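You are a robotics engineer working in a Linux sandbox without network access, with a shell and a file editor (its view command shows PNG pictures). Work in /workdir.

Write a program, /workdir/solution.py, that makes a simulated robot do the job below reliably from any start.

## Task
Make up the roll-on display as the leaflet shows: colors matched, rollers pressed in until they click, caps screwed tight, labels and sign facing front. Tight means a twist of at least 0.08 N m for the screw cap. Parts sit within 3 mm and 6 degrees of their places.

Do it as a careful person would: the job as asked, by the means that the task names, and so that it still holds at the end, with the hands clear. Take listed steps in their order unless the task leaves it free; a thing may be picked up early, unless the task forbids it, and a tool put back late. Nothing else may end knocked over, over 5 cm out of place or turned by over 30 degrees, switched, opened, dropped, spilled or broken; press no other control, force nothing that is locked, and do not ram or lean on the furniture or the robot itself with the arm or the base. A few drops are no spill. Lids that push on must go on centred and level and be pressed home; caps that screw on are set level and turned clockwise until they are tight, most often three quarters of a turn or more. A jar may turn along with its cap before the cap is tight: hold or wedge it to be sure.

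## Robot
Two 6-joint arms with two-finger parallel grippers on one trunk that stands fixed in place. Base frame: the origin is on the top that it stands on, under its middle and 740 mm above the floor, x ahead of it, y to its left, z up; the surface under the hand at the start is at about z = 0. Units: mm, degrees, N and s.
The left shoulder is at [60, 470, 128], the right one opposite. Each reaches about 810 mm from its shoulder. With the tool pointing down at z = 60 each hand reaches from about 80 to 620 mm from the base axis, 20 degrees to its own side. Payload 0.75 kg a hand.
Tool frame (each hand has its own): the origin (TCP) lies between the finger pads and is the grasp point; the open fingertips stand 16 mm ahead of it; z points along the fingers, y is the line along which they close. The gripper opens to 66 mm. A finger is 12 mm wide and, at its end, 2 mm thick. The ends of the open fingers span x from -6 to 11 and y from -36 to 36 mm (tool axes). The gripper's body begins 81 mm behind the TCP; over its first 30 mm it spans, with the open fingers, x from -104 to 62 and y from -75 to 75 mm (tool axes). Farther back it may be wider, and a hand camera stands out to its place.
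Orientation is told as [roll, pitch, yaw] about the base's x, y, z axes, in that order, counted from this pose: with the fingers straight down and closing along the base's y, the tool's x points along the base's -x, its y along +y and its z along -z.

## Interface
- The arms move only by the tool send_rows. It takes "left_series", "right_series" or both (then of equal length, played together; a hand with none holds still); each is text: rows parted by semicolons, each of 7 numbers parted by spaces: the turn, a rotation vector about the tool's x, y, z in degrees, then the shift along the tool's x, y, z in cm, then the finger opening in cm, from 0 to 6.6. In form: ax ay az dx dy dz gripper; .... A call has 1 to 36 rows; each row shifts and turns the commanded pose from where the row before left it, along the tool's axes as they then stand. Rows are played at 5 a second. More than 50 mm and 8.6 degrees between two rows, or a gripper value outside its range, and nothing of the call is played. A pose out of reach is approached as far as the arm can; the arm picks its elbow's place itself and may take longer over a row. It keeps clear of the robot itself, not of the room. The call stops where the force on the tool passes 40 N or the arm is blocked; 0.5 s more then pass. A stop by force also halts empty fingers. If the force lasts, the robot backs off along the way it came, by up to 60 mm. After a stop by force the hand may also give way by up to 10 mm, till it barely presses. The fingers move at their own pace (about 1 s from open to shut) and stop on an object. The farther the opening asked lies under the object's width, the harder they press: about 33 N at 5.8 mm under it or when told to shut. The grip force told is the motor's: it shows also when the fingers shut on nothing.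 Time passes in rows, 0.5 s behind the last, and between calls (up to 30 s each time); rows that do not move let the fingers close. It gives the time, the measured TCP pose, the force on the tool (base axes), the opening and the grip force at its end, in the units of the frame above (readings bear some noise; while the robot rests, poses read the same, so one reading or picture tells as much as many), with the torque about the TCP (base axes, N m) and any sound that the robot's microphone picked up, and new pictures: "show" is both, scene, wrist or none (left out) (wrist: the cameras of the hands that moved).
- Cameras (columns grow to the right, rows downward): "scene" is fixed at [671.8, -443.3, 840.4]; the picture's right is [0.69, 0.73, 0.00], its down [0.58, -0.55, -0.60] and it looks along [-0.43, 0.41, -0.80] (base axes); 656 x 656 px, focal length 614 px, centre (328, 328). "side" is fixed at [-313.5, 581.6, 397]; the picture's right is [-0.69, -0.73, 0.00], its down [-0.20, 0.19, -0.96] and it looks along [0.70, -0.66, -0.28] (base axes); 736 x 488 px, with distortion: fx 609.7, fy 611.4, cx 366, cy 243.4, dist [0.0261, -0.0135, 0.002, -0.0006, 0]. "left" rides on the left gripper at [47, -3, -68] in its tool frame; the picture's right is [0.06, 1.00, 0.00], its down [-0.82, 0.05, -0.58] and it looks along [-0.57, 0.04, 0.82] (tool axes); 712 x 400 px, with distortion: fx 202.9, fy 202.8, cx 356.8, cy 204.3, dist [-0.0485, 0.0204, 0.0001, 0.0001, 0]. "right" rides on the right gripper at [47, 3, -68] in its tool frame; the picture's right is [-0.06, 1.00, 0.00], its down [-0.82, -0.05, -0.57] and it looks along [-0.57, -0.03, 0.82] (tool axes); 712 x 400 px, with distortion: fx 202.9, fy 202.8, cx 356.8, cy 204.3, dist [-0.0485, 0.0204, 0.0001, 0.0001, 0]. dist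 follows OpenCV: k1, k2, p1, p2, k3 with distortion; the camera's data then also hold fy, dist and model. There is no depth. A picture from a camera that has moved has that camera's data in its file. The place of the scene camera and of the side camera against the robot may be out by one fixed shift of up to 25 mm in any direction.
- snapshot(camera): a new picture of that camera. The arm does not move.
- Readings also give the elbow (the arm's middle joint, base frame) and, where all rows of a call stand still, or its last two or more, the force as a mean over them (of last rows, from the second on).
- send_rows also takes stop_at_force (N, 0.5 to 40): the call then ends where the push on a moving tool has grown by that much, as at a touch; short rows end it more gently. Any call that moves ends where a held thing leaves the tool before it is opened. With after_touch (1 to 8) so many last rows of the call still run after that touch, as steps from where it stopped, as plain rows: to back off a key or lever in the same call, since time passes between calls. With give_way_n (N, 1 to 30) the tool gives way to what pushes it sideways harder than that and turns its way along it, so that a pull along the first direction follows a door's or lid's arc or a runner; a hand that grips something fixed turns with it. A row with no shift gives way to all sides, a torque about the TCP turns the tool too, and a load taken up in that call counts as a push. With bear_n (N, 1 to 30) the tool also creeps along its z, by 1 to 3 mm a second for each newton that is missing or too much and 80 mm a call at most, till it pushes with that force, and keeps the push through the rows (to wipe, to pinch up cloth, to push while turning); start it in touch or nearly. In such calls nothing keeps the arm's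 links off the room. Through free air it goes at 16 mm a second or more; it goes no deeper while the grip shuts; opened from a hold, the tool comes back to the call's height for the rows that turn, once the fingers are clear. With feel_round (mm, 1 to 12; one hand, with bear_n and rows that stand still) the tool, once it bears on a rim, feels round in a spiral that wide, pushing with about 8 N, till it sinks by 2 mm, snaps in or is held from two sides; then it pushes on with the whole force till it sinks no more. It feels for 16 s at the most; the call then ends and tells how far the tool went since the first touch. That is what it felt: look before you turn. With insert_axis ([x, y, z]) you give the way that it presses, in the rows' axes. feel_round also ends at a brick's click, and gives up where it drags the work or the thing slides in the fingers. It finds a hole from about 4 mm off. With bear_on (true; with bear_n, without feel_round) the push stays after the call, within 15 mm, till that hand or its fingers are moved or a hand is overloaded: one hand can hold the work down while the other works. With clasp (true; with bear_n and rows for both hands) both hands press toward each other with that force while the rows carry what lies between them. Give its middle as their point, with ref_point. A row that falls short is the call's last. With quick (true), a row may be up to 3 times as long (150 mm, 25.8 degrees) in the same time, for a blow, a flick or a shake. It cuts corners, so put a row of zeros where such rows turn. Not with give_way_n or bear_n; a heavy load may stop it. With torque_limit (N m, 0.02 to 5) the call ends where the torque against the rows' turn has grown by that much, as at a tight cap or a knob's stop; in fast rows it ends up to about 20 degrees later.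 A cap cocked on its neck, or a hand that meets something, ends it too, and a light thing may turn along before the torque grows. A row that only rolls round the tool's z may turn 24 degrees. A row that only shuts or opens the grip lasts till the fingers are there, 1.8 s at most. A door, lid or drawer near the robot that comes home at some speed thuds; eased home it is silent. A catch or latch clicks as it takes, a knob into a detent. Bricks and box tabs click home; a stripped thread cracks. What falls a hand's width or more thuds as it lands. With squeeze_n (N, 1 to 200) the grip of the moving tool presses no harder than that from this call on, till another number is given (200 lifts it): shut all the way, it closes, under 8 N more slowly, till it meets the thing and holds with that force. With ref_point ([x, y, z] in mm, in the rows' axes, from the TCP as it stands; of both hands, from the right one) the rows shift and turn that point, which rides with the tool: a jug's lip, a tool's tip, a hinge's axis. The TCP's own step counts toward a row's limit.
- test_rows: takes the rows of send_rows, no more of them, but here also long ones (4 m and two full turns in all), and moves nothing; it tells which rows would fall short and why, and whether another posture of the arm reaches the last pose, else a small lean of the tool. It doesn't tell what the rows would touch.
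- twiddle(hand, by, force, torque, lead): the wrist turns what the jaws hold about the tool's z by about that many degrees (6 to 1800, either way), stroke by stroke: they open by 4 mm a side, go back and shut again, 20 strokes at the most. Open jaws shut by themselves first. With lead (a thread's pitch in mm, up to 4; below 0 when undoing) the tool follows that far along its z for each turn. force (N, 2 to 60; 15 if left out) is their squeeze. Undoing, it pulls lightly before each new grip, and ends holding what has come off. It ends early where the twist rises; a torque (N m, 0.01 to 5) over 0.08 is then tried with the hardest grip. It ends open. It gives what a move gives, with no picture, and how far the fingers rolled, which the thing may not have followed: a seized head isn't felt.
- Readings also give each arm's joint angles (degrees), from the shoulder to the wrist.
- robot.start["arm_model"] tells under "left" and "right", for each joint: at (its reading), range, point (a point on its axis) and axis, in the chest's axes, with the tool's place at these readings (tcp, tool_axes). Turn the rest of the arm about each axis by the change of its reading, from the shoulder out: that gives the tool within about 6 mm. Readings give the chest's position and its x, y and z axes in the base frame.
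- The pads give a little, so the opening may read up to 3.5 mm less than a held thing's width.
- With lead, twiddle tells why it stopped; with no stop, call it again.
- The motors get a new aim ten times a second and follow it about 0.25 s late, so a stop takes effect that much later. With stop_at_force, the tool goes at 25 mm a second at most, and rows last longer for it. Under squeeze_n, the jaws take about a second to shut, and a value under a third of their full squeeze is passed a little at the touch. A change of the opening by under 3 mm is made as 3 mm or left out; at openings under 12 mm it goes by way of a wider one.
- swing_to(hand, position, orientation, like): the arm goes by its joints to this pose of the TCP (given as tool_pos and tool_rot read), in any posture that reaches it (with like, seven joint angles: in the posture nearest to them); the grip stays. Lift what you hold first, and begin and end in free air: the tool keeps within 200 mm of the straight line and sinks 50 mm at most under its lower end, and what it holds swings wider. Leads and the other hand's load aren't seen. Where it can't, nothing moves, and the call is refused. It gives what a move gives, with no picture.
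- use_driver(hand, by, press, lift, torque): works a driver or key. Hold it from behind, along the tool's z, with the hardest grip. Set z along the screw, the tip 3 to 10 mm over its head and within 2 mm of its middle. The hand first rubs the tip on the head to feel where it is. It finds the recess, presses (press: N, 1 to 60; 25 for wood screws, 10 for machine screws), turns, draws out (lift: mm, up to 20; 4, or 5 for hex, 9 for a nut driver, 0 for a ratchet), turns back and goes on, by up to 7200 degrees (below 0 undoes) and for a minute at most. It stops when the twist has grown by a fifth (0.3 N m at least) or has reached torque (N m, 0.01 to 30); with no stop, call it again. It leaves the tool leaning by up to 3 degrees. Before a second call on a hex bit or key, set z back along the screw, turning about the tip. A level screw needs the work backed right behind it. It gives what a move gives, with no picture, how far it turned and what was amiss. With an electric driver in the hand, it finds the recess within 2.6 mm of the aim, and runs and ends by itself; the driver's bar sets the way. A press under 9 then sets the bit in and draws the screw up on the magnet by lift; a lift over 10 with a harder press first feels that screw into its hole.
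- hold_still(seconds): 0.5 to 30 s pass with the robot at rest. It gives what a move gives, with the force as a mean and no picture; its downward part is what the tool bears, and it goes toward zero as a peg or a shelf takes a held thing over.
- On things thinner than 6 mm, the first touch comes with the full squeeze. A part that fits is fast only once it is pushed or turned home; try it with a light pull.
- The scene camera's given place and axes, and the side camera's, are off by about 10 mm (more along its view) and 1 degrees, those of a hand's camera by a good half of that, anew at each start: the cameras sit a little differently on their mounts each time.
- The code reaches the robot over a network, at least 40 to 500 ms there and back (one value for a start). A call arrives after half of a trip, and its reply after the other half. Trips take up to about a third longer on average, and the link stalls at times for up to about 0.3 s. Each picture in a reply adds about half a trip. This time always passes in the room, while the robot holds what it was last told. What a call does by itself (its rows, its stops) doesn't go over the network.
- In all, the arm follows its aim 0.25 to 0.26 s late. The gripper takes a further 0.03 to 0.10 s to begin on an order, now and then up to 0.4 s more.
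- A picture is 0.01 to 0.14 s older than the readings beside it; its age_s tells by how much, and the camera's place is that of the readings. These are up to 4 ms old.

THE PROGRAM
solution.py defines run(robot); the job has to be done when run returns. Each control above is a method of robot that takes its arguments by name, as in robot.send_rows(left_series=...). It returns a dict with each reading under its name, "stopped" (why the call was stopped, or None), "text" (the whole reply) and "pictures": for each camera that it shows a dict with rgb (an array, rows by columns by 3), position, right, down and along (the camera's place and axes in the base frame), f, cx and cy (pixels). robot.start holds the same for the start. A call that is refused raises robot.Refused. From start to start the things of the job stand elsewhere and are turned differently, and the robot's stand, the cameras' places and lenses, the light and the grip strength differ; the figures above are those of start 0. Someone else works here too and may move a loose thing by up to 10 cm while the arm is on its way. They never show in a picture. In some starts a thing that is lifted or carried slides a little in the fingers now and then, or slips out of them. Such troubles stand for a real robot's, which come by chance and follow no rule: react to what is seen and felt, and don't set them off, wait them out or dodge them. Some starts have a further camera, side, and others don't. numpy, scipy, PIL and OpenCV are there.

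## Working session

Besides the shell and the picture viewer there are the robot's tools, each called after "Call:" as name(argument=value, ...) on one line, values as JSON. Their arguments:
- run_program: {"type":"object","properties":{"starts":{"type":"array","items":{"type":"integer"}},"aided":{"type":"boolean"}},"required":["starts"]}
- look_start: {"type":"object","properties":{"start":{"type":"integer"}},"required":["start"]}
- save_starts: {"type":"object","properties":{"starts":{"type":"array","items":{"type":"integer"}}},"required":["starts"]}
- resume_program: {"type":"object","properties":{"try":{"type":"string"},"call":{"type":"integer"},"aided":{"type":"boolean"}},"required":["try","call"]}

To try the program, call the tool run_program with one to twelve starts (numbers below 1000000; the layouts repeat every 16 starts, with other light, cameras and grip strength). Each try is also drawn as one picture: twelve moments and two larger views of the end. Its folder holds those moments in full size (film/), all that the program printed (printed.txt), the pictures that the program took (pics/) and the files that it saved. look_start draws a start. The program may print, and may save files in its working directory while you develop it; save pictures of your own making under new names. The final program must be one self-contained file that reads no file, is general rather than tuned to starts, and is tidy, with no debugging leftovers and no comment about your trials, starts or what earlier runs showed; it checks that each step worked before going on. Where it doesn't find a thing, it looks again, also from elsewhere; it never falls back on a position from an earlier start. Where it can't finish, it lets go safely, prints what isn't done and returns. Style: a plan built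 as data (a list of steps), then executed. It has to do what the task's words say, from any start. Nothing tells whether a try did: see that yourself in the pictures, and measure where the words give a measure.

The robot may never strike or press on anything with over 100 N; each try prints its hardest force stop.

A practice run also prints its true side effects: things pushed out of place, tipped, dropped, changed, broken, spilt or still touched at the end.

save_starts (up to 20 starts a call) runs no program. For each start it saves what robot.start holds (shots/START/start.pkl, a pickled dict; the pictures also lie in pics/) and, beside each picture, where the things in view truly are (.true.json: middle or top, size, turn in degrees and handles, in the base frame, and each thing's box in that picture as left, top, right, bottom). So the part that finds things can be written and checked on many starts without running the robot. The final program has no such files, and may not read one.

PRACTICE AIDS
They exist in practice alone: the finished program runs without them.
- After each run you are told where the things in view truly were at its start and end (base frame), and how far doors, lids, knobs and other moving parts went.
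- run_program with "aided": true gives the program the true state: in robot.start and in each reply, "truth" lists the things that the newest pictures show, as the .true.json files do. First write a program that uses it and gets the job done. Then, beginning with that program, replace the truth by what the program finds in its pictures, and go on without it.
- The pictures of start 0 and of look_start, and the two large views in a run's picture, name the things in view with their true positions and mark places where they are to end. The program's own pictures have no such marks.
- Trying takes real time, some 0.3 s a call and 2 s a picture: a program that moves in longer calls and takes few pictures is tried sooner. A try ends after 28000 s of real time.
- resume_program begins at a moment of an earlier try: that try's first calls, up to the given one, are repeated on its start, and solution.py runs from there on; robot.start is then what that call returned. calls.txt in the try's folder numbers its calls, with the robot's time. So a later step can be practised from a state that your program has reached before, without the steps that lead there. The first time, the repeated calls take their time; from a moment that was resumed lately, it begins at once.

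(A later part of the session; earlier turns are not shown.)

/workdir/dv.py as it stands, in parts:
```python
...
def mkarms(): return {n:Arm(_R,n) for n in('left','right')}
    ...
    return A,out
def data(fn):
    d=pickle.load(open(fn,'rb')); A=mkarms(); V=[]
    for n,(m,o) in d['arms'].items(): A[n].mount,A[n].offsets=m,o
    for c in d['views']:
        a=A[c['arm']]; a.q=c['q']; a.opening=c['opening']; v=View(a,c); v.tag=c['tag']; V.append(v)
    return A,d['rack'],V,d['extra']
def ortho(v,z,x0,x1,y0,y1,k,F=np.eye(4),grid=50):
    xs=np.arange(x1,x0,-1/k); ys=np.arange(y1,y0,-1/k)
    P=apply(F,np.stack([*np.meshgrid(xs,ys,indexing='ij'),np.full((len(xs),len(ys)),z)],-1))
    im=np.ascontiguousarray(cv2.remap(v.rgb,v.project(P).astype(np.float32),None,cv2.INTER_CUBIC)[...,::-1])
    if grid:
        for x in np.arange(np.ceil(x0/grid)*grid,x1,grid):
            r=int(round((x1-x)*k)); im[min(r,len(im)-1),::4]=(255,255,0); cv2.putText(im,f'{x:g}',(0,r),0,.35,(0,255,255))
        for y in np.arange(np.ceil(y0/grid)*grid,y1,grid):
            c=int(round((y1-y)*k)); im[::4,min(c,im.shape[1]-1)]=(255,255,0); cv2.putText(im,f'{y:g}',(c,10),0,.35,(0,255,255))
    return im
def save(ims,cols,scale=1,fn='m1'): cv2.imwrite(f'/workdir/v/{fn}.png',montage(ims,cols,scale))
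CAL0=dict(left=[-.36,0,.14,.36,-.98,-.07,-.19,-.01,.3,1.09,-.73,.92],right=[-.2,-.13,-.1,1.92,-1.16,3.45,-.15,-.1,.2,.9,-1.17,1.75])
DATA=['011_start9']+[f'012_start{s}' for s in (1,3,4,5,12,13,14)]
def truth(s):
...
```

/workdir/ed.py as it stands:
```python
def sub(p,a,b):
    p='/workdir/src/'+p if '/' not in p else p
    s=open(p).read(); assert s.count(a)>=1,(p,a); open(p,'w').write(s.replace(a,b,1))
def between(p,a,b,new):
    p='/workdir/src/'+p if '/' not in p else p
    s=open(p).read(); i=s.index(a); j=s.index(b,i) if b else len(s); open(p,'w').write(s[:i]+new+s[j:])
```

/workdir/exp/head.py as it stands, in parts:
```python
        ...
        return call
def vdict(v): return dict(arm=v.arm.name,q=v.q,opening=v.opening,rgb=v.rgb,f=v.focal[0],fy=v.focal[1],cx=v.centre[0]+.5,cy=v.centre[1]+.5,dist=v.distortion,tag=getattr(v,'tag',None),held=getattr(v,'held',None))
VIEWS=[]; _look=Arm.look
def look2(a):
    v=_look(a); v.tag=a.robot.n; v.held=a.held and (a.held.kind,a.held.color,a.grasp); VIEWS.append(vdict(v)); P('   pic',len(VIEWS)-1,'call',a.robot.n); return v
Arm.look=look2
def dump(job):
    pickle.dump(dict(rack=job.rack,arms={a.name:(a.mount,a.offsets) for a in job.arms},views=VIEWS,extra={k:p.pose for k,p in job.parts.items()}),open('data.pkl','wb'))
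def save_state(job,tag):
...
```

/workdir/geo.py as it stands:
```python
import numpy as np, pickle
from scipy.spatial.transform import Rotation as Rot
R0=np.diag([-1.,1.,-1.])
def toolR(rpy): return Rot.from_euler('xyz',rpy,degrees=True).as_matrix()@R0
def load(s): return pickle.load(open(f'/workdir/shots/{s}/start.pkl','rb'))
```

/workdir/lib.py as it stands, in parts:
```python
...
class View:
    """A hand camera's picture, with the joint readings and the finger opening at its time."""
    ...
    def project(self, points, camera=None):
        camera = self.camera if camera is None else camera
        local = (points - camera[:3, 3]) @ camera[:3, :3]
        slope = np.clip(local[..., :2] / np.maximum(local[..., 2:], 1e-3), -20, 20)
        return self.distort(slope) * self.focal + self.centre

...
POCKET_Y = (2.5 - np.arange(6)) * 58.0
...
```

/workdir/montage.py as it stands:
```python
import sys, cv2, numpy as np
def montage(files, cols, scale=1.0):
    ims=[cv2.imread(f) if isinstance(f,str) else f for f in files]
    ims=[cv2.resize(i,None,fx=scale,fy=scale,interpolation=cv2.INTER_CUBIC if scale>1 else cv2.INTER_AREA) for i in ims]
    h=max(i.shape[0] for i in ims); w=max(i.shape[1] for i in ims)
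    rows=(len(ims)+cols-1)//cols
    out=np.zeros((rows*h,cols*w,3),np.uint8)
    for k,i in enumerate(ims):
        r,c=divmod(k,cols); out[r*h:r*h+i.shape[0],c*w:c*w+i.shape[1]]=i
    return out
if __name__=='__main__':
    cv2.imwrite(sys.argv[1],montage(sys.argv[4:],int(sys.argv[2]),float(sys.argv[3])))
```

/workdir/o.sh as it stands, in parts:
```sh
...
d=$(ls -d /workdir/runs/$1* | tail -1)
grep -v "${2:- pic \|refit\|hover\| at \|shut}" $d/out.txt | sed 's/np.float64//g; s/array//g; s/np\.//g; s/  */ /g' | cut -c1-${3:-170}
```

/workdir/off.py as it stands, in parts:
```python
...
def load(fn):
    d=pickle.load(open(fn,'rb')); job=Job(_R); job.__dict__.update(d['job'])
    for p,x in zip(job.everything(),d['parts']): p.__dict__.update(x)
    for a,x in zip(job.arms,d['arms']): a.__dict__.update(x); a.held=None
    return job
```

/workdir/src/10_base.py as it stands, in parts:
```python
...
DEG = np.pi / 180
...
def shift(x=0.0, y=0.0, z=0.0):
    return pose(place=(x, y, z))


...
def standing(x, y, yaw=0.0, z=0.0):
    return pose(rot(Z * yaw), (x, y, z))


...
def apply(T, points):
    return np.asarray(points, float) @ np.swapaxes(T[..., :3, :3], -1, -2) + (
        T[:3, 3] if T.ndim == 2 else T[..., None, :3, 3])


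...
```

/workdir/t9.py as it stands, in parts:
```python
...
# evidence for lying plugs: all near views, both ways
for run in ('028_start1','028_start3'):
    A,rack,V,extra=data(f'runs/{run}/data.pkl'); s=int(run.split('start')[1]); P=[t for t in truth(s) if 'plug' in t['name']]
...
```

Call:
run_program(starts=[0,2,3,8,9,11])

```text
start 0: the program ran to its end; ended at 2476 s after 1377 calls; force stops 0; side effects: none; picture: runs/031_start0/film.png
truly, at the start (base frame, mm): lavender oil bottle middle [389.0, 362.0, 38.0], turned -126.0 degrees; rose oil bottle middle [455.0, 13.0, 38.0], turned -28.0 degrees; orange oil bottle middle [214.0, 190.0, 38.0], turned 60.0 degrees; lemon oil bottle middle [252.0, 262.0, 38.0], turned 94.0 degrees; mint oil bottle middle [318.0, 281.0, 38.0], turned -136.0 degrees; juniper oil bottle middle [498.0, 329.0, 38.0], turned 65.0 degrees; wooden sign middle [431.0, -367.0, 76.0], turned -83.0 degrees; roller plug middle [92.0, -247.0, 9.0], turned 52.0 degrees; screw cap middle [344.0, -364.0, 17.0], turned -128.0 degrees; roller plug middle [279.0, -177.0, 9.0], turned -29.0 degrees; screw cap middle [142.0, -363.0, 17.0], turned -100.0 degrees; roller plug middle [388.0, 196.0, 9.0], turned -7.0 degrees; screw cap middle [249.0, -263.0, 17.0], turned -86.0 degrees; roller plug middle [463.0, 144.0, 9.0], turned -138.0 degrees; screw cap middle [307.0, -447.0, 17.0], turned -125.0 degrees; roller plug middle [457.0, -81.0, 9.0], turned 33.0 degrees
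truly, at the end (base frame, mm): lavender oil bottle middle [349.0, 116.0, 46.0], turned -90.0 degrees; rose oil bottle middle [350.0, 57.0, 46.0], turned -90.0 degrees; orange oil bottle middle [350.0, -1.0, 46.0], turned -90.0 degrees; lemon oil bottle middle [350.0, -58.0, 46.0], turned -90.0 degrees; mint oil bottle middle [350.0, -116.0, 46.0], turned -90.0 degrees; juniper oil bottle middle [350.0, -175.0, 46.0], turned -90.0 degrees; wooden sign middle [395.0, -29.0, 78.0], turned -90.0 degrees; roller plug middle [349.0, 116.0, 89.0], turned -160.0 degrees; screw cap middle [344.0, -364.0, 17.0], turned -128.0 degrees; roller plug middle [350.0, 57.0, 89.0], turned -152.0 degrees; screw cap middle [142.0, -363.0, 17.0], turned -100.0 degrees; roller plug middle [388.0, 196.0, 9.0], turned -7.0 degrees; screw cap middle [249.0, -263.0, 17.0], turned -86.0 degrees; roller plug middle [350.0, -58.0, 89.0], turned 162.0 degrees; screw cap middle [307.0, -447.0, 17.0], turned -125.0 degrees; roller plug middle [350.0, -116.0, 89.0], turned -124.0 degrees
 lavender roller at this try: the lavender plug did not click home
Could not press in the rose roller at this try: the rose plug did not click home
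Could not press in the lemon roller at this try: the lemon plug did not click home
Could not press in the mint roller at this try: the mint plug did not click home
Could not press in the juniper roller at this try: the juniper plug cannot be taken where it lies
Could not press in the lavender roller at this try: the lavender plug did not click home
Could not press in the rose roller at this try: the rose plug did not click home
Could not press in the lemon roller at this try: the lemon plug did not click home
Could not press in the mint roller at this try: the mint plug did not click home
Could not press in the juniper roller at this try: the juniper plug cannot be taken where it lies
Could not press in the lavender roller at this try: the lavender plug did not click home
Could not press in the rose roller at this try: the rose plug did not click home
Could not press in the lemon roller at this try: the lemon plug did not click home
Could not press in the mint roller at this try: the mint plug did not click home
Could not press in the juniper roller at this try: the juniper plug cannot be taken where it lies
Could not press in the lavender roller at this try: the lavender plug did not click home
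Could not press in the rose roller at this try: the rose plug did not click home
Could not press in the lemon roller at this try: the lemon plug did not click home
Could not press in the mint roller at this try: the mint plug did not click home
Could not press in the juniper roller at this try: the juniper plug cannot be taken where it lies
Could not press in the lavender roller at this try: the lavender plug did not click home
Could not press in the rose roller at this try: the rose plug did not click home
Could not press in the lemon roller at this try: the lemon plug did not click home
Could not press in the mint roller at this try: the mint plug has left its place
Could not press in the juniper roller at this try: the juniper plug cannot be taken where it lies
Not done: stand the orange bottle in its pocket; press in the lavender roller; press in the rose roller; press in the orange roller; press in the lemon roller; press in the mint roller; press in the juniper roller; screw on the lavender cap; screw on the rose cap; screw on the orange cap; screw on the lemon cap; screw on the mint cap; screw on the juniper cap

start 2: the program ran to its end; ended at 2715 s after 1735 calls; force stops 0; side effects: none; picture: runs/031_start2/film.png
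truly, at the start (base frame, mm): lavender oil bottle middle [283.0, 273.0, 38.0], turned 107.0 degrees; rose oil bottle middle [96.0, 13.0, 38.0], turned -15.0 degrees; orange oil bottle middle [453.0, 391.0, 38.0], turned -5.0 degrees; lemon oil bottle middle [204.0, 216.0, 38.0], turned 102.0 degrees; mint oil bottle middle [220.0, 340.0, 38.0], turned 48.0 degrees; juniper oil bottle middle [245.0, 401.0, 38.0], turned -84.0 degrees; wooden sign middle [423.0, -364.0, 76.0], turned -79.0 degrees; roller plug middle [112.0, -96.0, 9.0], turned -37.0 degrees; screw cap middle [340.0, -379.0, 17.0], turned -97.0 degrees; roller plug middle [383.0, -468.0, 9.0], turned -34.0 degrees; screw cap middle [220.0, -452.0, 17.0], turned -99.0 degrees; roller plug middle [443.0, -32.0, 9.0], turned -41.0 degrees; screw cap middle [112.0, -241.0, 17.0], turned -100.0 degrees; roller plug middle [425.0, 212.0, 9.0], turned 154.0 degrees; screw cap middle [271.0, -467.0, 17.0], turned -67.0 degrees; roller plug middle [160.0, -56.0, 9.0], turned 105.0 degrees
truly, at the end (base frame, mm): lavender oil bottle middle [350.0, 116.0, 46.0], turned -90.0 degrees; rose oil bottle middle [350.0, 57.0, 46.0], turned -90.0 degrees; orange oil bottle middle [350.0, 0.0, 46.0], turned -90.0 degrees; lemon oil bottle middle [350.0, -59.0, 46.0], turned -91.0 degrees; mint oil bottle middle [350.0, -117.0, 46.0], turned -90.0 degrees; juniper oil bottle middle [350.0, -174.0, 46.0], turned -90.0 degrees; wooden sign middle [395.0, -29.0, 78.0], turned -90.0 degrees; roller plug middle [350.0, 116.0, 89.0], turned 145.0 degrees; screw cap middle [340.0, -379.0, 17.0], turned -97.0 degrees; roller plug middle [351.0, 57.0, 89.0], turned 156.0 degrees; screw cap middle [220.0, -452.0, 17.0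], turned -99.0 degrees; roller plug middle [443.0, -32.0, 9.0], turned -41.0 degrees; screw cap middle [112.0, -241.0, 17.0], turned -100.0 degrees; roller plug middle [350.0, -59.0, 89.0], turned 144.0 degrees; screw cap middle [350.0, -59.0, 90.0], turned -172.0 degrees; roller plug middle [350.0, -117.0, 89.0], turned -143.0 degrees
ould not press in the lemon roller at this try: the lemon plug did not click home
Could not press in the mint roller at this try: the mint plug did not click home
Could not press in the juniper roller at this try: the juniper plug did not click home
Could not press in the lavender roller at this try: the lavender plug did not click home
Could not press in the rose roller at this try: the rose plug did not click home
Could not press in the lemon roller at this try: the lemon plug did not click home
Could not press in the mint roller at this try: the mint plug did not click home
Could not press in the juniper roller at this try: the juniper plug did not click home
Could not press in the lavender roller at this try: the lavender plug did not click home
Could not press in the rose roller at this try: the rose plug did not click home
Could not press in the lemon roller at this try: the lemon plug did not click home
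Could not press in the mint roller at this try: the mint plug did not click home
Could not press in the juniper roller at this try: the juniper plug did not click home
Could not press in the lavender roller at this try: the lavender plug did not click home
Could not press in the rose roller at this try: the rose plug did not click home
Could not press in the lemon roller at this try: the lemon plug did not click home
Could not press in the mint roller at this try: the mint plug did not click home
Could not press in the juniper roller at this try: the juniper plug did not click home
Could not press in the lavender roller at this try: the lavender plug did not click home
Could not press in the rose roller at this try: the rose plug did not click home
Could not press in the mint roller at this try: the mint plug did not click home
Could not press in the juniper roller at this try: the juniper plug did not click home
Could not press in the lavender roller at this try: the lavender plug did not click home
Could not press in the rose roller at this try: the rose plug did not click home
Could not press in the mint roller at this try: the mint plug did not click home
Could not press in the juniper roller at this try: the juniper plug did not click home
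Not done: stand the orange bottle in its pocket; press in the lavender roller; press in the rose roller; press in the orange roller; press in the mint roller; press in the juniper roller; screw on the lavender cap; screw on the rose cap; screw on the orange cap; screw on the mint cap; screw on the juniper cap

start 3: the program ran to its end; ended at 2946 s after 1721 calls; force stops 0; side effects: none; picture: runs/031_start3/film.png
truly, at the start (base frame, mm): lavender oil bottle middle [137.0, 1.0, 38.0], turned 15.0 degrees; rose oil bottle middle [483.0, 165.0, 38.0], turned -24.0 degrees; orange oil bottle middle [428.0, 215.0, 38.0], turned -106.0 degrees; lemon oil bottle middle [493.0, 96.0, 38.0], turned -73.0 degrees; mint oil bottle middle [139.0, 137.0, 38.0], turned -99.0 degrees; juniper oil bottle middle [95.0, 229.0, 38.0], turned -100.0 degrees; wooden sign middle [451.0, -341.0, 76.0], turned -94.0 degrees; roller plug middle [162.0, -76.0, 9.0], turned -64.0 degrees; screw cap middle [327.0, -303.0, 17.0], turned -91.0 degrees; roller plug middle [562.0, -331.0, 9.0], turned 1.0 degrees; screw cap middle [209.0, -483.0, 14.0], turned 71.0 degrees; roller plug middle [495.0, -3.0, 9.0], turned -46.0 degrees; screw cap middle [206.0, -246.0, 14.0], turned 46.0 degrees; roller plug middle [331.0, -138.0, 9.0], turned 4.0 degrees; screw cap middle [386.0, -508.0, 17.0], turned -58.0 degrees; roller plug middle [427.0, 136.0, 9.0], turned 58.0 degrees
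truly, at the end (base frame, mm): lavender oil bottle middle [401.0, 65.0, 46.0], turned -90.0 degrees; rose oil bottle middle [400.0, 7.0, 46.0], turned -90.0 degrees; orange oil bottle middle [400.0, -51.0, 46.0], turned -90.0 degrees; lemon oil bottle middle [400.0, -108.0, 46.0], turned -90.0 degrees; mint oil bottle middle [400.0, -167.0, 46.0], turned -90.0 degrees; juniper oil bottle middle [400.0, -225.0, 46.0], turned -90.0 degrees; wooden sign middle [445.0, -80.0, 78.0], turned -90.0 degrees; roller plug middle [401.0, 65.0, 89.0], turned 144.0 degrees; screw cap middle [327.0, -303.0, 17.0], turned -91.0 degrees; roller plug middle [400.0, 7.0, 89.0], turned 156.0 degrees; screw cap middle [209.0, -483.0, 14.0], turned 71.0 degrees; roller plug middle [400.0, -51.0, 89.0], turned 144.0 degrees; screw cap middle [206.0, -246.0, 14.0], turned 46.0 degrees; roller plug middle [400.0, -108.0, 89.0], turned -161.0 degrees; screw cap middle [386.0, -508.0, 17.0], turned -58.0 degrees; roller plug middle [400.0, -167.0, 89.0], turned -63.0 degrees
er roller at this try: the juniper plug did not click home
Could not press in the lavender roller at this try: the lavender plug did not click home
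Could not press in the rose roller at this try: the rose plug did not click home
Could not press in the orange roller at this try: the orange plug did not click home
Could not press in the lemon roller at this try: the lemon plug did not click home
Could not press in the mint roller at this try: the mint plug did not click home
Could not press in the juniper roller at this try: the juniper plug did not click home
Could not press in the lavender roller at this try: the lavender plug did not click home
Could not press in the rose roller at this try: the rose plug did not click home
Could not press in the orange roller at this try: the orange plug did not click home
Could not press in the lemon roller at this try: the lemon plug did not click home
Could not press in the mint roller at this try: the mint plug did not click home
Could not press in the juniper roller at this try: the juniper plug did not click home
Could not press in the lavender roller at this try: the lavender plug did not click home
Could not press in the rose roller at this try: the rose plug did not click home
Could not press in the orange roller at this try: the orange plug did not click home
Could not press in the lemon roller at this try: the lemon plug did not click home
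Could not press in the mint roller at this try: the mint plug did not click home
Could not press in the juniper roller at this try: the juniper plug did not click home
Could not press in the lavender roller at this try: the lavender plug did not click home
Could not press in the rose roller at this try: the rose plug did not click home
Could not press in the orange roller at this try: the orange plug did not click home
Could not press in the lemon roller at this try: the lemon plug did not click home
Could not press in the mint roller at this try: the mint plug did not click home
Could not press in the juniper roller at this try: the juniper plug did not click home
Could not stand the sign in its slot at this try: the sign does not stand upright in its slot
Not done: press in the lavender roller; press in the rose roller; press in the orange roller; press in the lemon roller; press in the mint roller; press in the juniper roller; screw on the lavender cap; screw on the rose cap; screw on the orange cap; screw on the lemon cap; screw on the mint cap; screw on the juniper cap

start 8: the program ran to its end; ended at 3243 s after 1701 calls; force stops 0; side effects: none; picture: runs/031_start8/film.png
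truly, at the start (base frame, mm): lavender oil bottle middle [189.0, 368.0, 38.0], turned 88.0 degrees; rose oil bottle middle [111.0, 180.0, 38.0], turned 68.0 degrees; orange oil bottle middle [455.0, 45.0, 38.0], turned -162.0 degrees; lemon oil bottle middle [394.0, 495.0, 38.0], turned 75.0 degrees; mint oil bottle middle [445.0, 102.0, 38.0], turned -149.0 degrees; juniper oil bottle middle [287.0, 376.0, 38.0], turned -120.0 degrees; wooden sign middle [400.0, -336.0, 76.0], turned -90.0 degrees; roller plug middle [473.0, 318.0, 9.0], turned -48.0 degrees; screw cap middle [330.0, -351.0, 14.0], turned -93.0 degrees; roller plug middle [157.0, -188.0, 9.0], turned -76.0 degrees; screw cap middle [260.0, -447.0, 17.0], turned -111.0 degrees; roller plug middle [272.0, 11.0, 9.0], turned -78.0 degrees; screw cap middle [167.0, -286.0, 17.0], turned -64.0 degrees; roller plug middle [143.0, 8.0, 9.0], turned 94.0 degrees; screw cap middle [313.0, -429.0, 17.0], turned -59.0 degrees; roller plug middle [455.0, -59.0, 9.0], turned -175.0 degrees
truly, at the end (base frame, mm): lavender oil bottle middle [350.0, 115.0, 46.0], turned -93.0 degrees; rose oil bottle middle [350.0, 57.0, 46.0], turned -90.0 degrees; orange oil bottle middle [350.0, -1.0, 46.0], turned -90.0 degrees; lemon oil bottle middle [350.0, -58.0, 46.0], turned -90.0 degrees; mint oil bottle middle [350.0, -117.0, 46.0], turned -90.0 degrees; juniper oil bottle middle [350.0, -175.0, 46.0], turned -90.0 degrees; wooden sign middle [395.0, -30.0, 78.0], turned -90.0 degrees; roller plug middle [350.0, 115.0, 89.0], turned 122.0 degrees; screw cap middle [350.0, 115.0, 90.0], turned 118.0 degrees; roller plug middle [197.0, -114.0, 9.0], turned -8.0 degrees; screw cap middle [260.0, -447.0, 17.0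], turned -111.0 degrees; roller plug middle [272.0, 11.0, 9.0], turned -78.0 degrees; screw cap middle [167.0, -286.0, 17.0], turned -64.0 degrees; roller plug middle [350.0, -58.0, 89.0], turned -158.0 degrees; screw cap middle [350.0, -58.0, 90.0], turned -164.0 degrees; roller plug middle [350.0, -117.0, 89.0], turned -174.0 degrees
ght arm
Could not stand the orange bottle in its pocket at this try: the orange bottle is not where it seemed to be
Could not stand the orange bottle in its pocket at this try: the orange bottle does not stand in its pocket
Could not stand the orange bottle in its pocket at this try: the orange bottle does not stand in its pocket
Could not stand the orange bottle in its pocket at this try: the orange bottle does not stand in its pocket
Could not press in the rose roller at this try: the rose plug has left its place
Could not press in the lemon roller at this try: the lemon plug did not click home
Could not press in the mint roller at this try: the mint plug does not go into its place
Could not press in the juniper roller at this try: the juniper plug did not click home
Could not press in the rose roller at this try: the rose plug cannot be taken where it lies
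Could not press in the lemon roller at this try: the lemon plug did not click home
Could not press in the mint roller at this try: the mint plug did not click home
Could not press in the juniper roller at this try: the juniper plug did not click home
Could not press in the rose roller at this try: the rose plug cannot be taken where it lies
Could not press in the lemon roller at this try: the lemon plug did not click home
Could not press in the mint roller at this try: the mint plug did not click home
Could not press in the juniper roller at this try: the juniper plug did not click home
Could not press in the rose roller at this try: the rose plug cannot be taken where it lies
Could not press in the mint roller at this try: the mint plug did not click home
Could not press in the juniper roller at this try: the juniper plug did not click home
Could not press in the rose roller at this try: the rose plug cannot be taken where it lies
Could not press in the mint roller at this try: the mint plug did not click home
Could not press in the juniper roller at this try: the juniper plug did not click home
Could not press in the rose roller at this try: the rose plug cannot be taken where it lies
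Could not press in the mint roller at this try: the mint plug did not click home
Could not press in the juniper roller at this try: the juniper plug did not click home
Not done: stand the orange bottle in its pocket; press in the rose roller; press in the orange roller; press in the mint roller; press in the juniper roller; screw on the rose cap; screw on the orange cap; screw on the mint cap; screw on the juniper cap

start 9: the program ran to its end; ended at 3170 s after 2027 calls; force stops 0; side effects: none; picture: runs/031_start9/film.png
truly, at the start (base frame, mm): lavender oil bottle middle [368.0, 170.0, 38.0], turned 71.0 degrees; rose oil bottle middle [531.0, 152.0, 38.0], turned -140.0 degrees; orange oil bottle middle [275.0, 135.0, 38.0], turned 63.0 degrees; lemon oil bottle middle [498.0, 296.0, 38.0], turned -148.0 degrees; mint oil bottle middle [460.0, 424.0, 38.0], turned -20.0 degrees; juniper oil bottle middle [301.0, 271.0, 38.0], turned 112.0 degrees; wooden sign middle [524.0, -414.0, 76.0], turned -65.0 degrees; roller plug middle [202.0, 185.0, 9.0], turned 148.0 degrees; screw cap middle [247.0, -269.0, 17.0], turned -85.0 degrees; roller plug middle [396.0, 62.0, 22.0], turned 177.0 degrees; screw cap middle [218.0, -466.0, 17.0], turned -103.0 degrees; roller plug middle [476.0, 21.0, 9.0], turned 47.0 degrees; screw cap middle [309.0, -297.0, 14.0], turned 23.0 degrees; roller plug middle [340.0, -150.0, 9.0], turned -87.0 degrees; screw cap middle [414.0, -398.0, 14.0], turned 101.0 degrees; roller plug middle [183.0, -159.0, 9.0], turned 32.0 degrees
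truly, at the end (base frame, mm): lavender oil bottle middle [369.0, 170.0, 38.0], turned -17.0 degrees; rose oil bottle middle [400.0, 8.0, 46.0], turned -90.0 degrees; orange oil bottle middle [401.0, -51.0, 46.0], turned -90.0 degrees; lemon oil bottle middle [399.0, -110.0, 46.0], turned -90.0 degrees; mint oil bottle middle [400.0, -167.0, 46.0], turned -90.0 degrees; juniper oil bottle middle [400.0, -225.0, 46.0], turned -90.0 degrees; wooden sign middle [445.0, -80.0, 78.0], turned -90.0 degrees; roller plug middle [202.0, 185.0, 9.0], turned 148.0 degrees; screw cap middle [247.0, -269.0, 17.0], turned -85.0 degrees; roller plug middle [406.0, 60.0, 22.0], turned 168.0 degrees; screw cap middle [218.0, -466.0, 17.0], turned -103.0 degrees; roller plug middle [476.0, 21.0, 9.0], turned 47.0 degrees; screw cap middle [309.0, -297.0, 14.0], turned 23.0 degrees; roller plug middle [399.0, -110.0, 89.0], turned -157.0 degrees; screw cap middle [414.0, -398.0, 14.0], turned 101.0 degrees; roller plug middle [400.0, -167.0, 89.0], turned -155.0 degrees
d not press in the rose roller at this try: the rose plug is not to be found
Could not press in the orange roller at this try: the orange plug cannot be taken where it lies
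Could not press in the lemon roller at this try: the lemon plug did not click home
Could not press in the mint roller at this try: the mint plug did not click home
Could not press in the juniper roller at this try: the juniper plug did not click home
Could not press in the rose roller at this try: the rose plug is not to be found
Could not press in the orange roller at this try: the orange plug cannot be taken where it lies
Could not press in the lemon roller at this try: the lemon plug did not click home
Could not press in the mint roller at this try: the mint plug did not click home
Could not press in the juniper roller at this try: the juniper plug did not click home
Could not press in the rose roller at this try: the rose plug is not to be found
Could not press in the orange roller at this try: the orange plug cannot be taken where it lies
Could not press in the lemon roller at this try: the lemon plug did not click home
Could not press in the mint roller at this try: the mint plug did not click home
Could not press in the juniper roller at this try: the juniper plug did not click home
Could not press in the rose roller at this try: the rose plug is not to be found
Could not press in the orange roller at this try: the orange plug cannot be taken where it lies
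Could not press in the lemon roller at this try: the lemon plug did not click home
Could not press in the mint roller at this try: the mint plug did not click home
Could not press in the juniper roller at this try: the juniper plug did not click home
Could not press in the rose roller at this try: the rose plug is not to be found
Could not press in the orange roller at this try: the orange plug cannot be taken where it lies
Could not press in the lemon roller at this try: the lemon plug did not click home
Could not press in the mint roller at this try: the mint plug did not click home
Could not press in the juniper roller at this try: the juniper plug did not click home
Not done: stand the lavender bottle in its pocket; press in the lavender roller; press in the rose roller; press in the orange roller; press in the lemon roller; press in the mint roller; press in the juniper roller; screw on the lavender cap; screw on the rose cap; screw on the orange cap; screw on the lemon cap; screw on the mint cap; screw on the juniper cap

start 11: the program ran to its end; ended at 3427 s after 1856 calls; force stops 0; side effects: none; picture: runs/031_start11/film.png
truly, at the start (base frame, mm): lavender oil bottle middle [289.0, 206.0, 38.0], turned -11.0 degrees; rose oil bottle middle [120.0, 318.0, 38.0], turned 109.0 degrees; orange oil bottle middle [72.0, 64.0, 38.0], turned 137.0 degrees; lemon oil bottle middle [313.0, 298.0, 38.0], turned -41.0 degrees; mint oil bottle middle [413.0, 268.0, 38.0], turned 39.0 degrees; juniper oil bottle middle [221.0, 204.0, 38.0], turned 108.0 degrees; wooden sign middle [476.0, -413.0, 76.0], turned -97.0 degrees; roller plug middle [277.0, 156.0, 9.0], turned 103.0 degrees; screw cap middle [379.0, -416.0, 17.0], turned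 -82.0 degrees; roller plug middle [193.0, -78.0, 9.0], turned 133.0 degrees; screw cap middle [208.0, -406.0, 14.0], turned 167.0 degrees; roller plug middle [360.0, 134.0, 9.0], turned 105.0 degrees; screw cap middle [198.0, -217.0, 17.0], turned -80.0 degrees; roller plug middle [524.0, 261.0, 9.0], turned -99.0 degrees; screw cap middle [385.0, -484.0, 14.0], turned 86.0 degrees; roller plug middle [513.0, 62.0, 9.0], turned -57.0 degrees
truly, at the end (base frame, mm): lavender oil bottle middle [400.0, 65.0, 46.0], turned -90.0 degrees; rose oil bottle middle [400.0, 7.0, 46.0], turned -90.0 degrees; orange oil bottle middle [401.0, -50.0, 46.0], turned -90.0 degrees; lemon oil bottle middle [313.0, 298.0, 38.0], turned -41.0 degrees; mint oil bottle middle [401.0, -166.0, 46.0], turned -90.0 degrees; juniper oil bottle middle [400.0, -225.0, 46.0], turned -90.0 degrees; wooden sign middle [445.0, -79.0, 78.0], turned -90.0 degrees; roller plug middle [400.0, 65.0, 89.0], turned 118.0 degrees; screw cap middle [379.0, -416.0, 17.0], turned -82.0 degrees; roller plug middle [400.0, 7.0, 89.0], turned -159.0 degrees; screw cap middle [208.0, -406.0, 14.0], turned 167.0 degrees; roller plug middle [401.0, -50.0, 89.0], turned 146.0 degrees; screw cap middle [198.0, -217.0, 17.0], turned -80.0 degrees; roller plug middle [524.0, 261.0, 9.0], turned -99.0 degrees; screw cap middle [385.0, -484.0, 14.0], turned 86.0 degrees; roller plug middle [401.0, -166.0, 89.0], turned -126.0 degrees
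 the juniper plug did not click home
Could not press in the lavender roller at this try: the lavender plug did not click home
Could not press in the rose roller at this try: the rose plug did not click home
Could not press in the orange roller at this try: the orange plug did not click home
Could not press in the mint roller at this try: the mint plug did not click home
Could not press in the juniper roller at this try: the juniper plug did not click home
Could not press in the lavender roller at this try: the lavender plug did not click home
Could not press in the rose roller at this try: the rose plug did not click home
Could not press in the orange roller at this try: the orange plug did not click home
Could not press in the mint roller at this try: the mint plug did not click home
Could not press in the juniper roller at this try: the juniper plug did not click home
Could not press in the lavender roller at this try: the lavender plug did not click home
Could not press in the rose roller at this try: the rose plug has left its place
Could not press in the orange roller at this try: something nearby has been moved
Could not press in the mint roller at this try: something nearby has been moved
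Could not press in the juniper roller at this try: something nearby has been moved
Could not press in the lavender roller at this try: something nearby has been moved
Could not press in the rose roller at this try: the rose plug did not click home
Could not press in the orange roller at this try: the orange plug did not click home
Could not press in the mint roller at this try: the mint plug did not click home
Could not press in the juniper roller at this try: the juniper plug did not click home
Could not press in the lavender roller at this try: the lavender plug did not click home
Could not press in the rose roller at this try: the rose plug did not click home
Could not press in the orange roller at this try: the orange plug did not click home
Could not press in the mint roller at this try: the mint plug did not click home
Could not press in the juniper roller at this try: the juniper plug did not click home
Not done: stand the lemon bottle in its pocket; press in the lavender roller; press in the rose roller; press in the orange roller; press in the lemon roller; press in the mint roller; press in the juniper roller; screw on the lavender cap; screw on the rose cap; screw on the orange cap; screw on the lemon cap; screw on the mint cap; screw on the juniper cap
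```

```bash
cd /workdir; grep -h '^gap\|^press' runs/031_start0/out.txt | head -12 | cut -c1-200; grep -h -B3 '^gap' runs/031_start2/out.txt | head -12| cut -c1-200; grep -h '^gap.*cap' runs/031_start*/out.txt | cut -c1-200;  for s in 0 2 3 8 9 11; do echo "== $s"; grep '^TROUBLE\|^clear' runs/031_start$s/out.txt | grep -v 'click home' | cut -c1-150 | awk '{c[$0]++; if(c[$0]==1) o[n++]=$0} END{for(i=0;i<n;i++) print c[o[i]], o[i]}'; done
```

```text
press 0 24 -1.2 [-1.9  0.8 26. ] snap
gap lavender plug [ 0.1 -0.1  0.  -0.  -0.   7.5] bottle [-0.  -0.3  0.8  2.7 -0.3 -1.5] elev 30
press 0 24 -1.9 [-3.5  3.4 27.1] snap
gap rose plug [-0.   0.4 -0.  -0.   0.1  7.1] bottle [ 0.1 -0.3 -0.8  1.7  0.  -0.9] elev 31
press 0 24 -1.3 [-2.5 -3.4 26. ] snap
gap lemon plug [ 0.1  0.3 -0.  -0.  -0.1  7.1] bottle [ 0.  -0.5 -0.1  1.5  0.2 -1. ] elev 32
press 0 24 -1.2 [-2.9 -4.1 25.5] snap
gap mint plug [ 0.2  0.1  0.  -0.  -0.   7.2] bottle [ 0.  -0.2 -0.2  2.  -0.3 -1.1] elev 31
press 0 24 0.3 [-3.7  3.4 25.5] 
press 0 30 -1.5 [-5.8  4.3 31.5] 
gap lavender plug [ 0.8 -0.2  0.  -0.  -0.   7.5] bottle [-0.2 -0.3 -0.1  3.  -0.  -1. ] elev 32
press 0 24 -0.2 [-3.1  1.4 24.5] 
   pic 229 call 845
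  refit lavender bottle 23 0.8
  refit lavender plug 27 0.5
gap lavender plug [ 0.   0.3 -0.  -0.   0.   7.5] bottle [ 0.2 -0.3 -0.3  1.8  0.9 -1.4] elev 32
--
missed? orange plug False
  refit rose bottle 27 0.79
  refit rose plug 29 0.49
gap rose plug [ 0.4  0.4  0.   0.  -0.   7. ] bottle [ 0.1 -0.3 -0.1  2.9 -0.  -0.7] elev 30
--
   pic 252 call 989
  refit lemon bottle 34 0.78
gap lemon cap [-0.7  0.1 -0.   0.   0.  -0.3] bottle [-0.  -0.4 -1.3  2.2 -0.1 -1. ] elev 33
gap lavender cap [ 0.7  0.1  0.  -0.  -0.3 -0. ] bottle [ 0.  -0.4 -2.7  2.8  0.6 -1.2] elev 31
gap lemon cap [-0.5 -0.2 -0.  -0.   0.1 -0. ] bottle [-0.1 -0.6 -0.9  2.2 -0.2 -1.1] elev 32
== 0
1 clear? juniper plug 7.5 7.5
6 TROUBLE stand the orange bottle in its pocket | the orange bottle does not stand in its pocket
6 TROUBLE press in the juniper roller | the juniper plug cannot be taken where it lies
1 TROUBLE press in the mint roller | the mint plug has left its place
== 2
1 TROUBLE stand the orange bottle in its pocket | the orange bottle does not stand in its pocket
4 TROUBLE stand the orange bottle in its pocket | the orange bottle is not to be found
1 TROUBLE stand the orange bottle in its pocket | the right arm falls short
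== 3
1 clear? orange plug 1.4 inf
1 TROUBLE stand the juniper bottle in its pocket | it is not clear which way the juniper bottle faces
1 TROUBLE stand the juniper bottle in its pocket | the juniper bottle has left its place
1 TROUBLE stand the sign in its slot | the sign does not stand upright in its slot
== 8
5 TROUBLE stand the orange bottle in its pocket | the orange bottle does not stand in its pocket
1 TROUBLE stand the juniper bottle in its pocket | the juniper bottle has left its place
1 TROUBLE stand the juniper bottle in its pocket | no clear way for the right arm
1 TROUBLE stand the orange bottle in its pocket | the orange bottle is not where it seemed to be
1 TROUBLE press in the rose roller | the rose plug has left its place
1 TROUBLE press in the mint roller | the mint plug does not go into its place
5 TROUBLE press in the rose roller | the rose plug cannot be taken where it lies
== 9
1 clear? orange plug inf inf
6 TROUBLE stand the lavender bottle in its pocket | the lavender bottle does not go into its place
1 TROUBLE stand the rose bottle in its pocket | the rose bottle is not where it seemed to be
6 TROUBLE press in the rose roller | the rose plug is not to be found
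6 TROUBLE press in the orange roller | the orange plug cannot be taken where it lies
== 11
6 TROUBLE stand the lemon bottle in its pocket | the lemon bottle is not where it seemed to be
1 TROUBLE press in the rose roller | the rose plug has left its place
1 TROUBLE press in the orange roller | something nearby has been moved
1 TROUBLE press in the mint roller | something nearby has been moved
1 TROUBLE press in the juniper roller | something nearby has been moved
1 TROUBLE press in the lavender roller | something nearby has been moved
```

```bash
cd /workdir && for s in 0 2 8; do echo == $s; grep -B4 -m2 'TROUBLE stand the orange' runs/031_start$s/out.txt | sed 's/np.float64//g; s/array//g' | cut -c1-170; done; echo == 11;  grep -B14 -m1 'TROUBLE stand the lemon' runs/031_start11/out.txt | sed 's/np.float64//g; s/array//g' | cut -c1-170; grep -m2 'find lemon bottle' runs/031_start11/out.txt; sed -n '/^def show/,$p' dv.py
```

```text
== 0
missed? juniper plug False
  refit orange bottle 32 0.72
  rack 142 [-0.   0.  -0.1]
check bottle (([ 0. , -5.7, -0.2]), ([ 6.8, -0.6,  1.6]), ([ 1., nan, nan, nan]))
TROUBLE stand the orange bottle in its pocket | the orange bottle does not stand in its pocket
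--
missed? juniper plug False
  refit orange bottle 30 0.75
  rack 123 [-0.  -0.  -0.1]
check bottle (([ 0.2, -5.1, -0.7]), ([5.6, 0.5, 1.5]), ([ 1., nan, nan, nan]))
TROUBLE stand the orange bottle in its pocket | the orange bottle does not stand in its pocket
== 2
   pic 48 call 180
  refit orange bottle 39 0.62
  rack 143 [ 0.6 -0.   0. ]
check bottle (([-0.1, -6.3, -0.1]), ([6.4, 0.4, 1.6]), ([ 1., nan, nan, nan]))
TROUBLE stand the orange bottle in its pocket | the orange bottle does not stand in its pocket
--
   pic 126 call 479
   pic 127 call 482
   pic 128 call 485
find orange bottle 0.5 None
TROUBLE stand the orange bottle in its pocket | the orange bottle is not to be found
== 8
   pic 48 call 178
  refit orange bottle 34 0.63
  rack 106 [-0.1  0.4 -0. ]
check bottle (([-0.1, -6.1, -0.4]), ([ 6. , -0.5,  1.5]), ([ 1., nan, nan, nan]))
TROUBLE stand the orange bottle in its pocket | the orange bottle does not stand in its pocket
--
   pic 89 call 359
  refit orange bottle 37 0.6
  rack 92 [-0.1  0.5 -0.3]
check bottle (([ 0.1, -6.1, -0.6]), ([6.9, 0.2, 1.7]), ([ 1., nan, nan, nan]))
TROUBLE stand the orange bottle in its pocket | the orange bottle does not stand in its pocket
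== 11
missed? lemon cap False
find lemon bottle 0.55 None
   pic 73 call 245
   pic 74 call 248
   pic 75 call 251
missed? lemon cap False
   pic 76 call 254
   pic 77 call 257
   pic 78 call 260
   pic 79 call 263
find lemon bottle 0.54 (([317.3, 291.5,  37.8]), np.False_)
   pic 80 call 265
missed? lemon cap False
locate lemon bottle [((0.23), ([318.4, 278. ,  38. ]), np.False_)]
TROUBLE stand the lemon bottle in its pocket | the lemon bottle is not where it seemed to be
find lemon bottle 0.81 (array([316.7, 291.6,  38.2]), np.False_)
find lemon bottle 0.55 None
def show(run,idx,cols=2,k=1,crop=None,parts=()):
    A,rack,V,extra=data(f'runs/{run}/data.pkl'); d=pickle.load(open(f'runs/{run}/data.pkl','rb'))['views']; ims=[]
    for i in idx:
        v=V[i]; im=np.ascontiguousarray(cv2.resize(np.ascontiguousarray(v.rgb[...,::-1]),None,fx=k,fy=k,interpolation=cv2.INTER_CUBIC)); h=d[i].get('held')
        if h: draw(v,h[0],v.tool@h[2],im,k=k)
        for p in parts: draw(v,p[0],extra[p],im,(255,255,0),k)
        if crop: im=im[int(crop[2]*k):int(crop[3]*k),int(crop[0]*k):int(crop[1]*k)].copy()
        cv2.putText(im,f'{i} c{v.tag} o{v.opening}',(3,14),0,.5,(0,255,255)); ims.append(im)
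    save(ims,cols); return A,rack,V,extra
```

```bash
cd /workdir && cat > t1.py <<'EOF'
from dv import *
ims=[]
for run,i,p,crop in (('031_start2',48,('bottle',2),None),('031_start11',80,('bottle',3),None)):
    A,rack,V,extra=data(f'runs/{run}/data.pkl'); v=V[i]
    T=rack@shift(0,POCKET_Y[2],8) if p[1]==2 else standing(314,299,49*DEG)
    c=v.project(apply(T,[Z*38]))[0].astype(int); x0,y0=max(c[0]-80,0),max(c[1]-70,0)
    im=np.ascontiguousarray(v.rgb[...,::-1]); m=im.copy(); m[v.classes==p[1]]=(255,0,255)
    for a in (im,m): ims.append(cv2.resize(a[y0:y0+140,x0:x0+160],None,fx=3,fy=3,interpolation=cv2.INTER_NEAREST))
    print(v.rgb[c[1]-14:c[1]+30:4,c[0]-9].tolist())
save(ims,2)
EOF
python3 t1.py
```

```text
Shell command timed out.
Tool interaction exceeded 880.0 seconds.
```

View /workdir/v/m1.png

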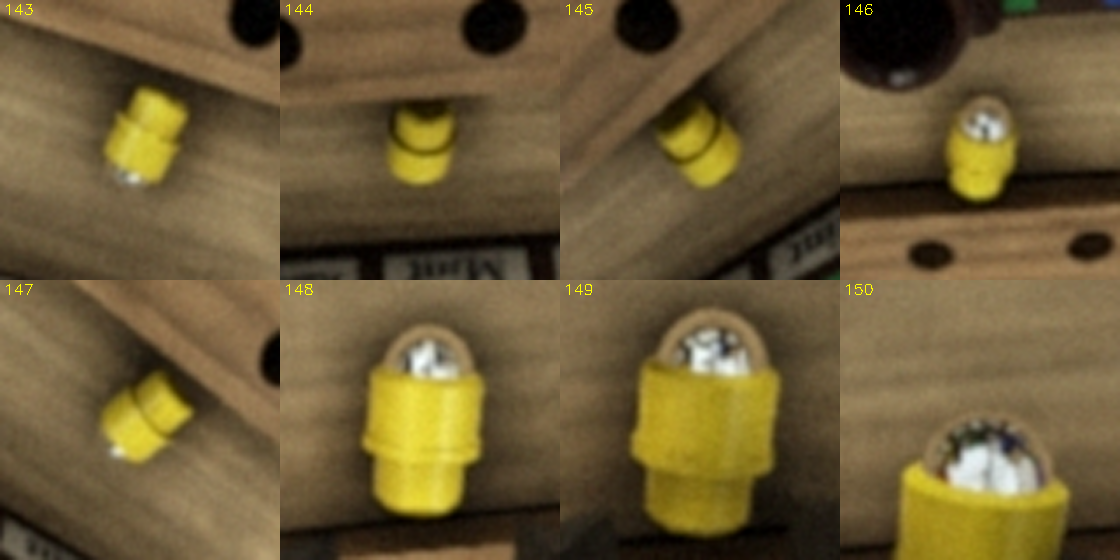

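```bash

```

```text
(no output)
```

```bash
cd /workdir; free -m; df -h /workdir | tail -1; du -sh runs; ls -la runs/031_start2/data.pkl; ps aux --sort=-%mem | head -4 | cut -c1-150
```

```text
               total        used        free      shared  buff/cache   available
Mem:            3984         254        3822          13          63        3730
Swap:              0           0           0
/dev/vda        252G  6.0G   76G   8% /
4.3G	runs
-rw-r--r-- 1 agent agent 310271769 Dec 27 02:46 runs/031_start2/data.pkl
USER       PID %CPU %MEM    VSZ   RSS TTY      STAT START   TIME COMMAND
root         1  0.3  0.3  66864 12648 ?        S<Ll Dec26   1:01 /process_api --firecracker-init --addr 0.0.0.0:2024 --max-ws-buffer-size 32768 --bloc
agent     5797  0.0  0.1   5392  4240 ?        Ss   03:39   0:00 bash /dev/fd/3
```

```bash
cd /workdir && python3 - <<'EOF'
from ed import *
sub('exp/head.py',"VIEWS.append(vdict(v));","pickle.dump(vdict(v),open(f'v{len(VIEWS)}.pkl','wb')); VIEWS.append(0);")
sub('exp/head.py',"views=VIEWS,","views=None,")
sub('exp/head.py',"rgb=v.rgb,","rgb=cv2.imencode('.png',v.rgb,[cv2.IMWRITE_PNG_COMPRESSION,1])[1],")
sub('exp/head.py',"note=P\n","note=P\n_print=print\ndef print(*a,**k):\n    if k or not str(a[0]).startswith('Could not'): _print(*a,**k)\n")
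between('./dv.py','def data(fn)','def ortho','''class Lazy:
    def __init__(s,A,raw,folder): s.A,s.raw,s.folder=A,raw,folder
    def get(s,i):
        if s.raw: return s.raw[i]
        c=pickle.load(open(f'{s.folder}/v{i}.pkl','rb')); c['rgb']=cv2.imdecode(c['rgb'],1); return c
    def __getitem__(s,i):
        if isinstance(i,slice): return [s[k] for k in range(i.start or 0,i.stop)]
        c=s.get(i); a=s.A[c['arm']]; a.q=c['q']; a.opening=c['opening']; v=View(a,c); v.tag=c['tag']; v.held=c.get('held'); return v
def data(fn):
    if '/' not in fn: fn=f'/workdir/runs/{fn}/data.pkl'
    d=pickle.load(open(fn,'rb')); A=mkarms()
    for n,(m,o) in d['arms'].items(): A[n].mount,A[n].offsets=m,o
    return A,d['rack'],Lazy(A,d['views'],os.path.dirname(fn)),d['extra']
''')
sub('./dv.py',"""; d=pickle.load(open(f'runs/{run}/data.pkl','rb'))['views']; ims=[]""","; ims=[]")
sub('./dv.py',"h=d[i].get('held')","h=v.held")
EOF
cat > t1.py <<'EOF'
from dv import *
ims=[]
for run,i,p,crop in (('031_start2',48,('bottle',2),None),('031_start11',80,('bottle',3),None)):
    A,rack,V,extra=data(run); v=V[i]; del V
    T=rack@shift(0,POCKET_Y[2],8) if p[1]==2 else standing(314,299,49*DEG)
    c=v.project(apply(T,[Z*38]))[0].astype(int); x0,y0=max(c[0]-80,0),max(c[1]-70,0)
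    im=np.ascontiguousarray(v.rgb[...,::-1]); m=im.copy(); m[v.classes==p[1]]=(255,0,255)
    for a in (im,m): ims.append(cv2.resize(a[y0:y0+140,x0:x0+160],None,fx=3,fy=3,interpolation=cv2.INTER_NEAREST))
    print(v.rgb[c[1]-14:c[1]+30:4,c[0]-9].tolist())
save(ims,2)
EOF
timeout 120 python3 t1.py; ls runs/031_start2 | head -50 | tr '\n' ' '
```

```text
[[123, 45, 11], [104, 42, 15], [106, 44, 17], [131, 50, 12], [72, 26, 5], [27, 11, 8], [29, 15, 12], [28, 19, 17], [27, 20, 19], [17, 7, 3], [20, 9, 4]]
[[101, 66, 19], [42, 17, 7], [40, 18, 8], [41, 18, 9], [37, 14, 9], [27, 6, 3], [31, 16, 8], [37, 18, 8], [81, 51, 42], [4, 0, 0], [4, 2, 2]]
calls.txt data.pkl film film.png log.txt out.txt pics printed.txt solution.py state_111.pkl state_146.pkl state_1495.pkl state_1689.pkl state_1730.pkl state_291.pkl state_335.pkl state_397.pkl state_73.pkl 
```

View /workdir/v/m1.png

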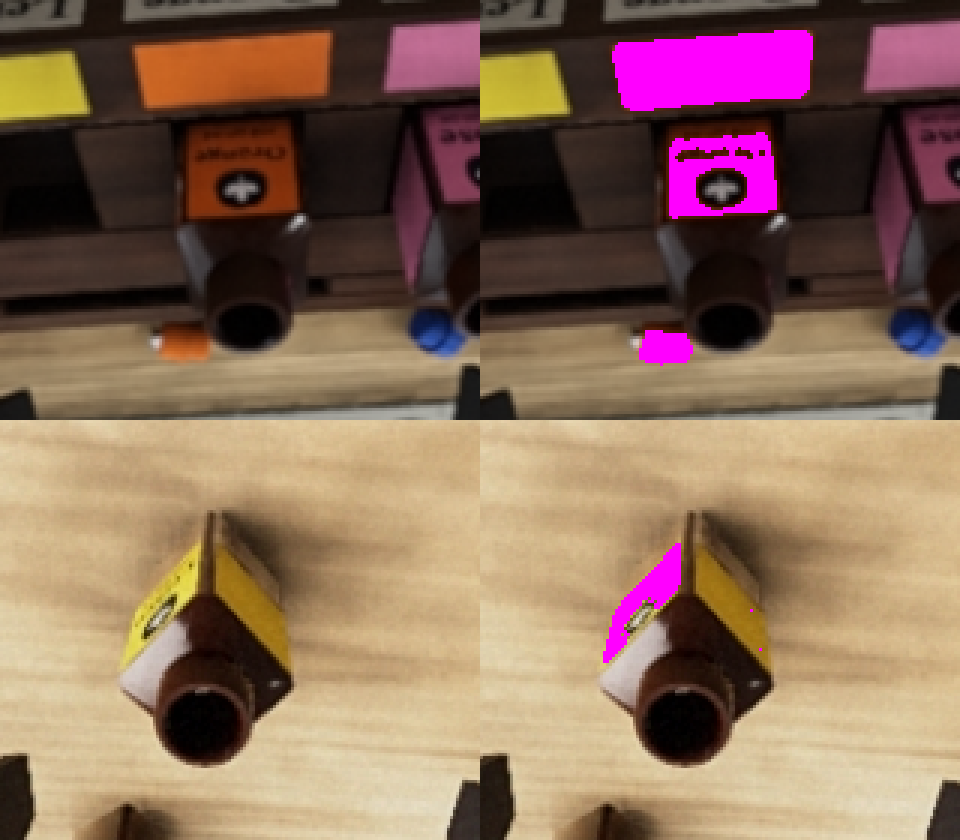

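```bash
cd /workdir && cat > t2.py <<'EOF'
from dv import *
ims=[]
runs=[f'031_start{s}' for s in (0,2,3,8,9,11)]+['028_start1']+[f'012_start{s}' for s in (4,5,12,13,14)]
for run in runs:
    fs=[f for f in sorted(glob.glob(f'runs/{run}/pics/*.png')) if 'left' in f or 'right' in f][::3][:60]
    H=np.zeros((64,70)); wh=[]
    for f in fs:
        im=cv2.GaussianBlur(np.float32(cv2.imread(f)[...,::-1]),(3,3),.6); h,s,v=cv2.split(cv2.cvtColor(im,cv2.COLOR_RGB2HSV))
        m=cv2.erode(np.uint8((s>.72)&(h<70)&(v>40)),np.ones((3,3)))>0
        H+=np.histogram2d(255-v[m],h[m],[64,70],[[0,256],[0,70]])[0]
        w=(h>22)&(h<50)&(v>110)&(s*v>35)&(s*v<115)&(s>.27)
        if w.sum()>3000: wh.append(np.median(h[w]))
    a=cv2.applyColorMap(np.uint8(np.clip(np.log1p(H)*30,0,255)),cv2.COLORMAP_INFERNO); a=cv2.resize(a,None,fx=4,fy=4,interpolation=0)
    for x in (30,40,50): a[::4,x*4]=255
    for y in (200,150,100,50): a[255-y,::4]=255
    cv2.putText(a,f'{run[4:]} wood {np.median(wh):.0f}',(3,250),0,.45,(0,255,255)); ims.append(a)
save(ims,4)
EOF
timeout 300 python3 t2.py
```

```text
(no output)
```

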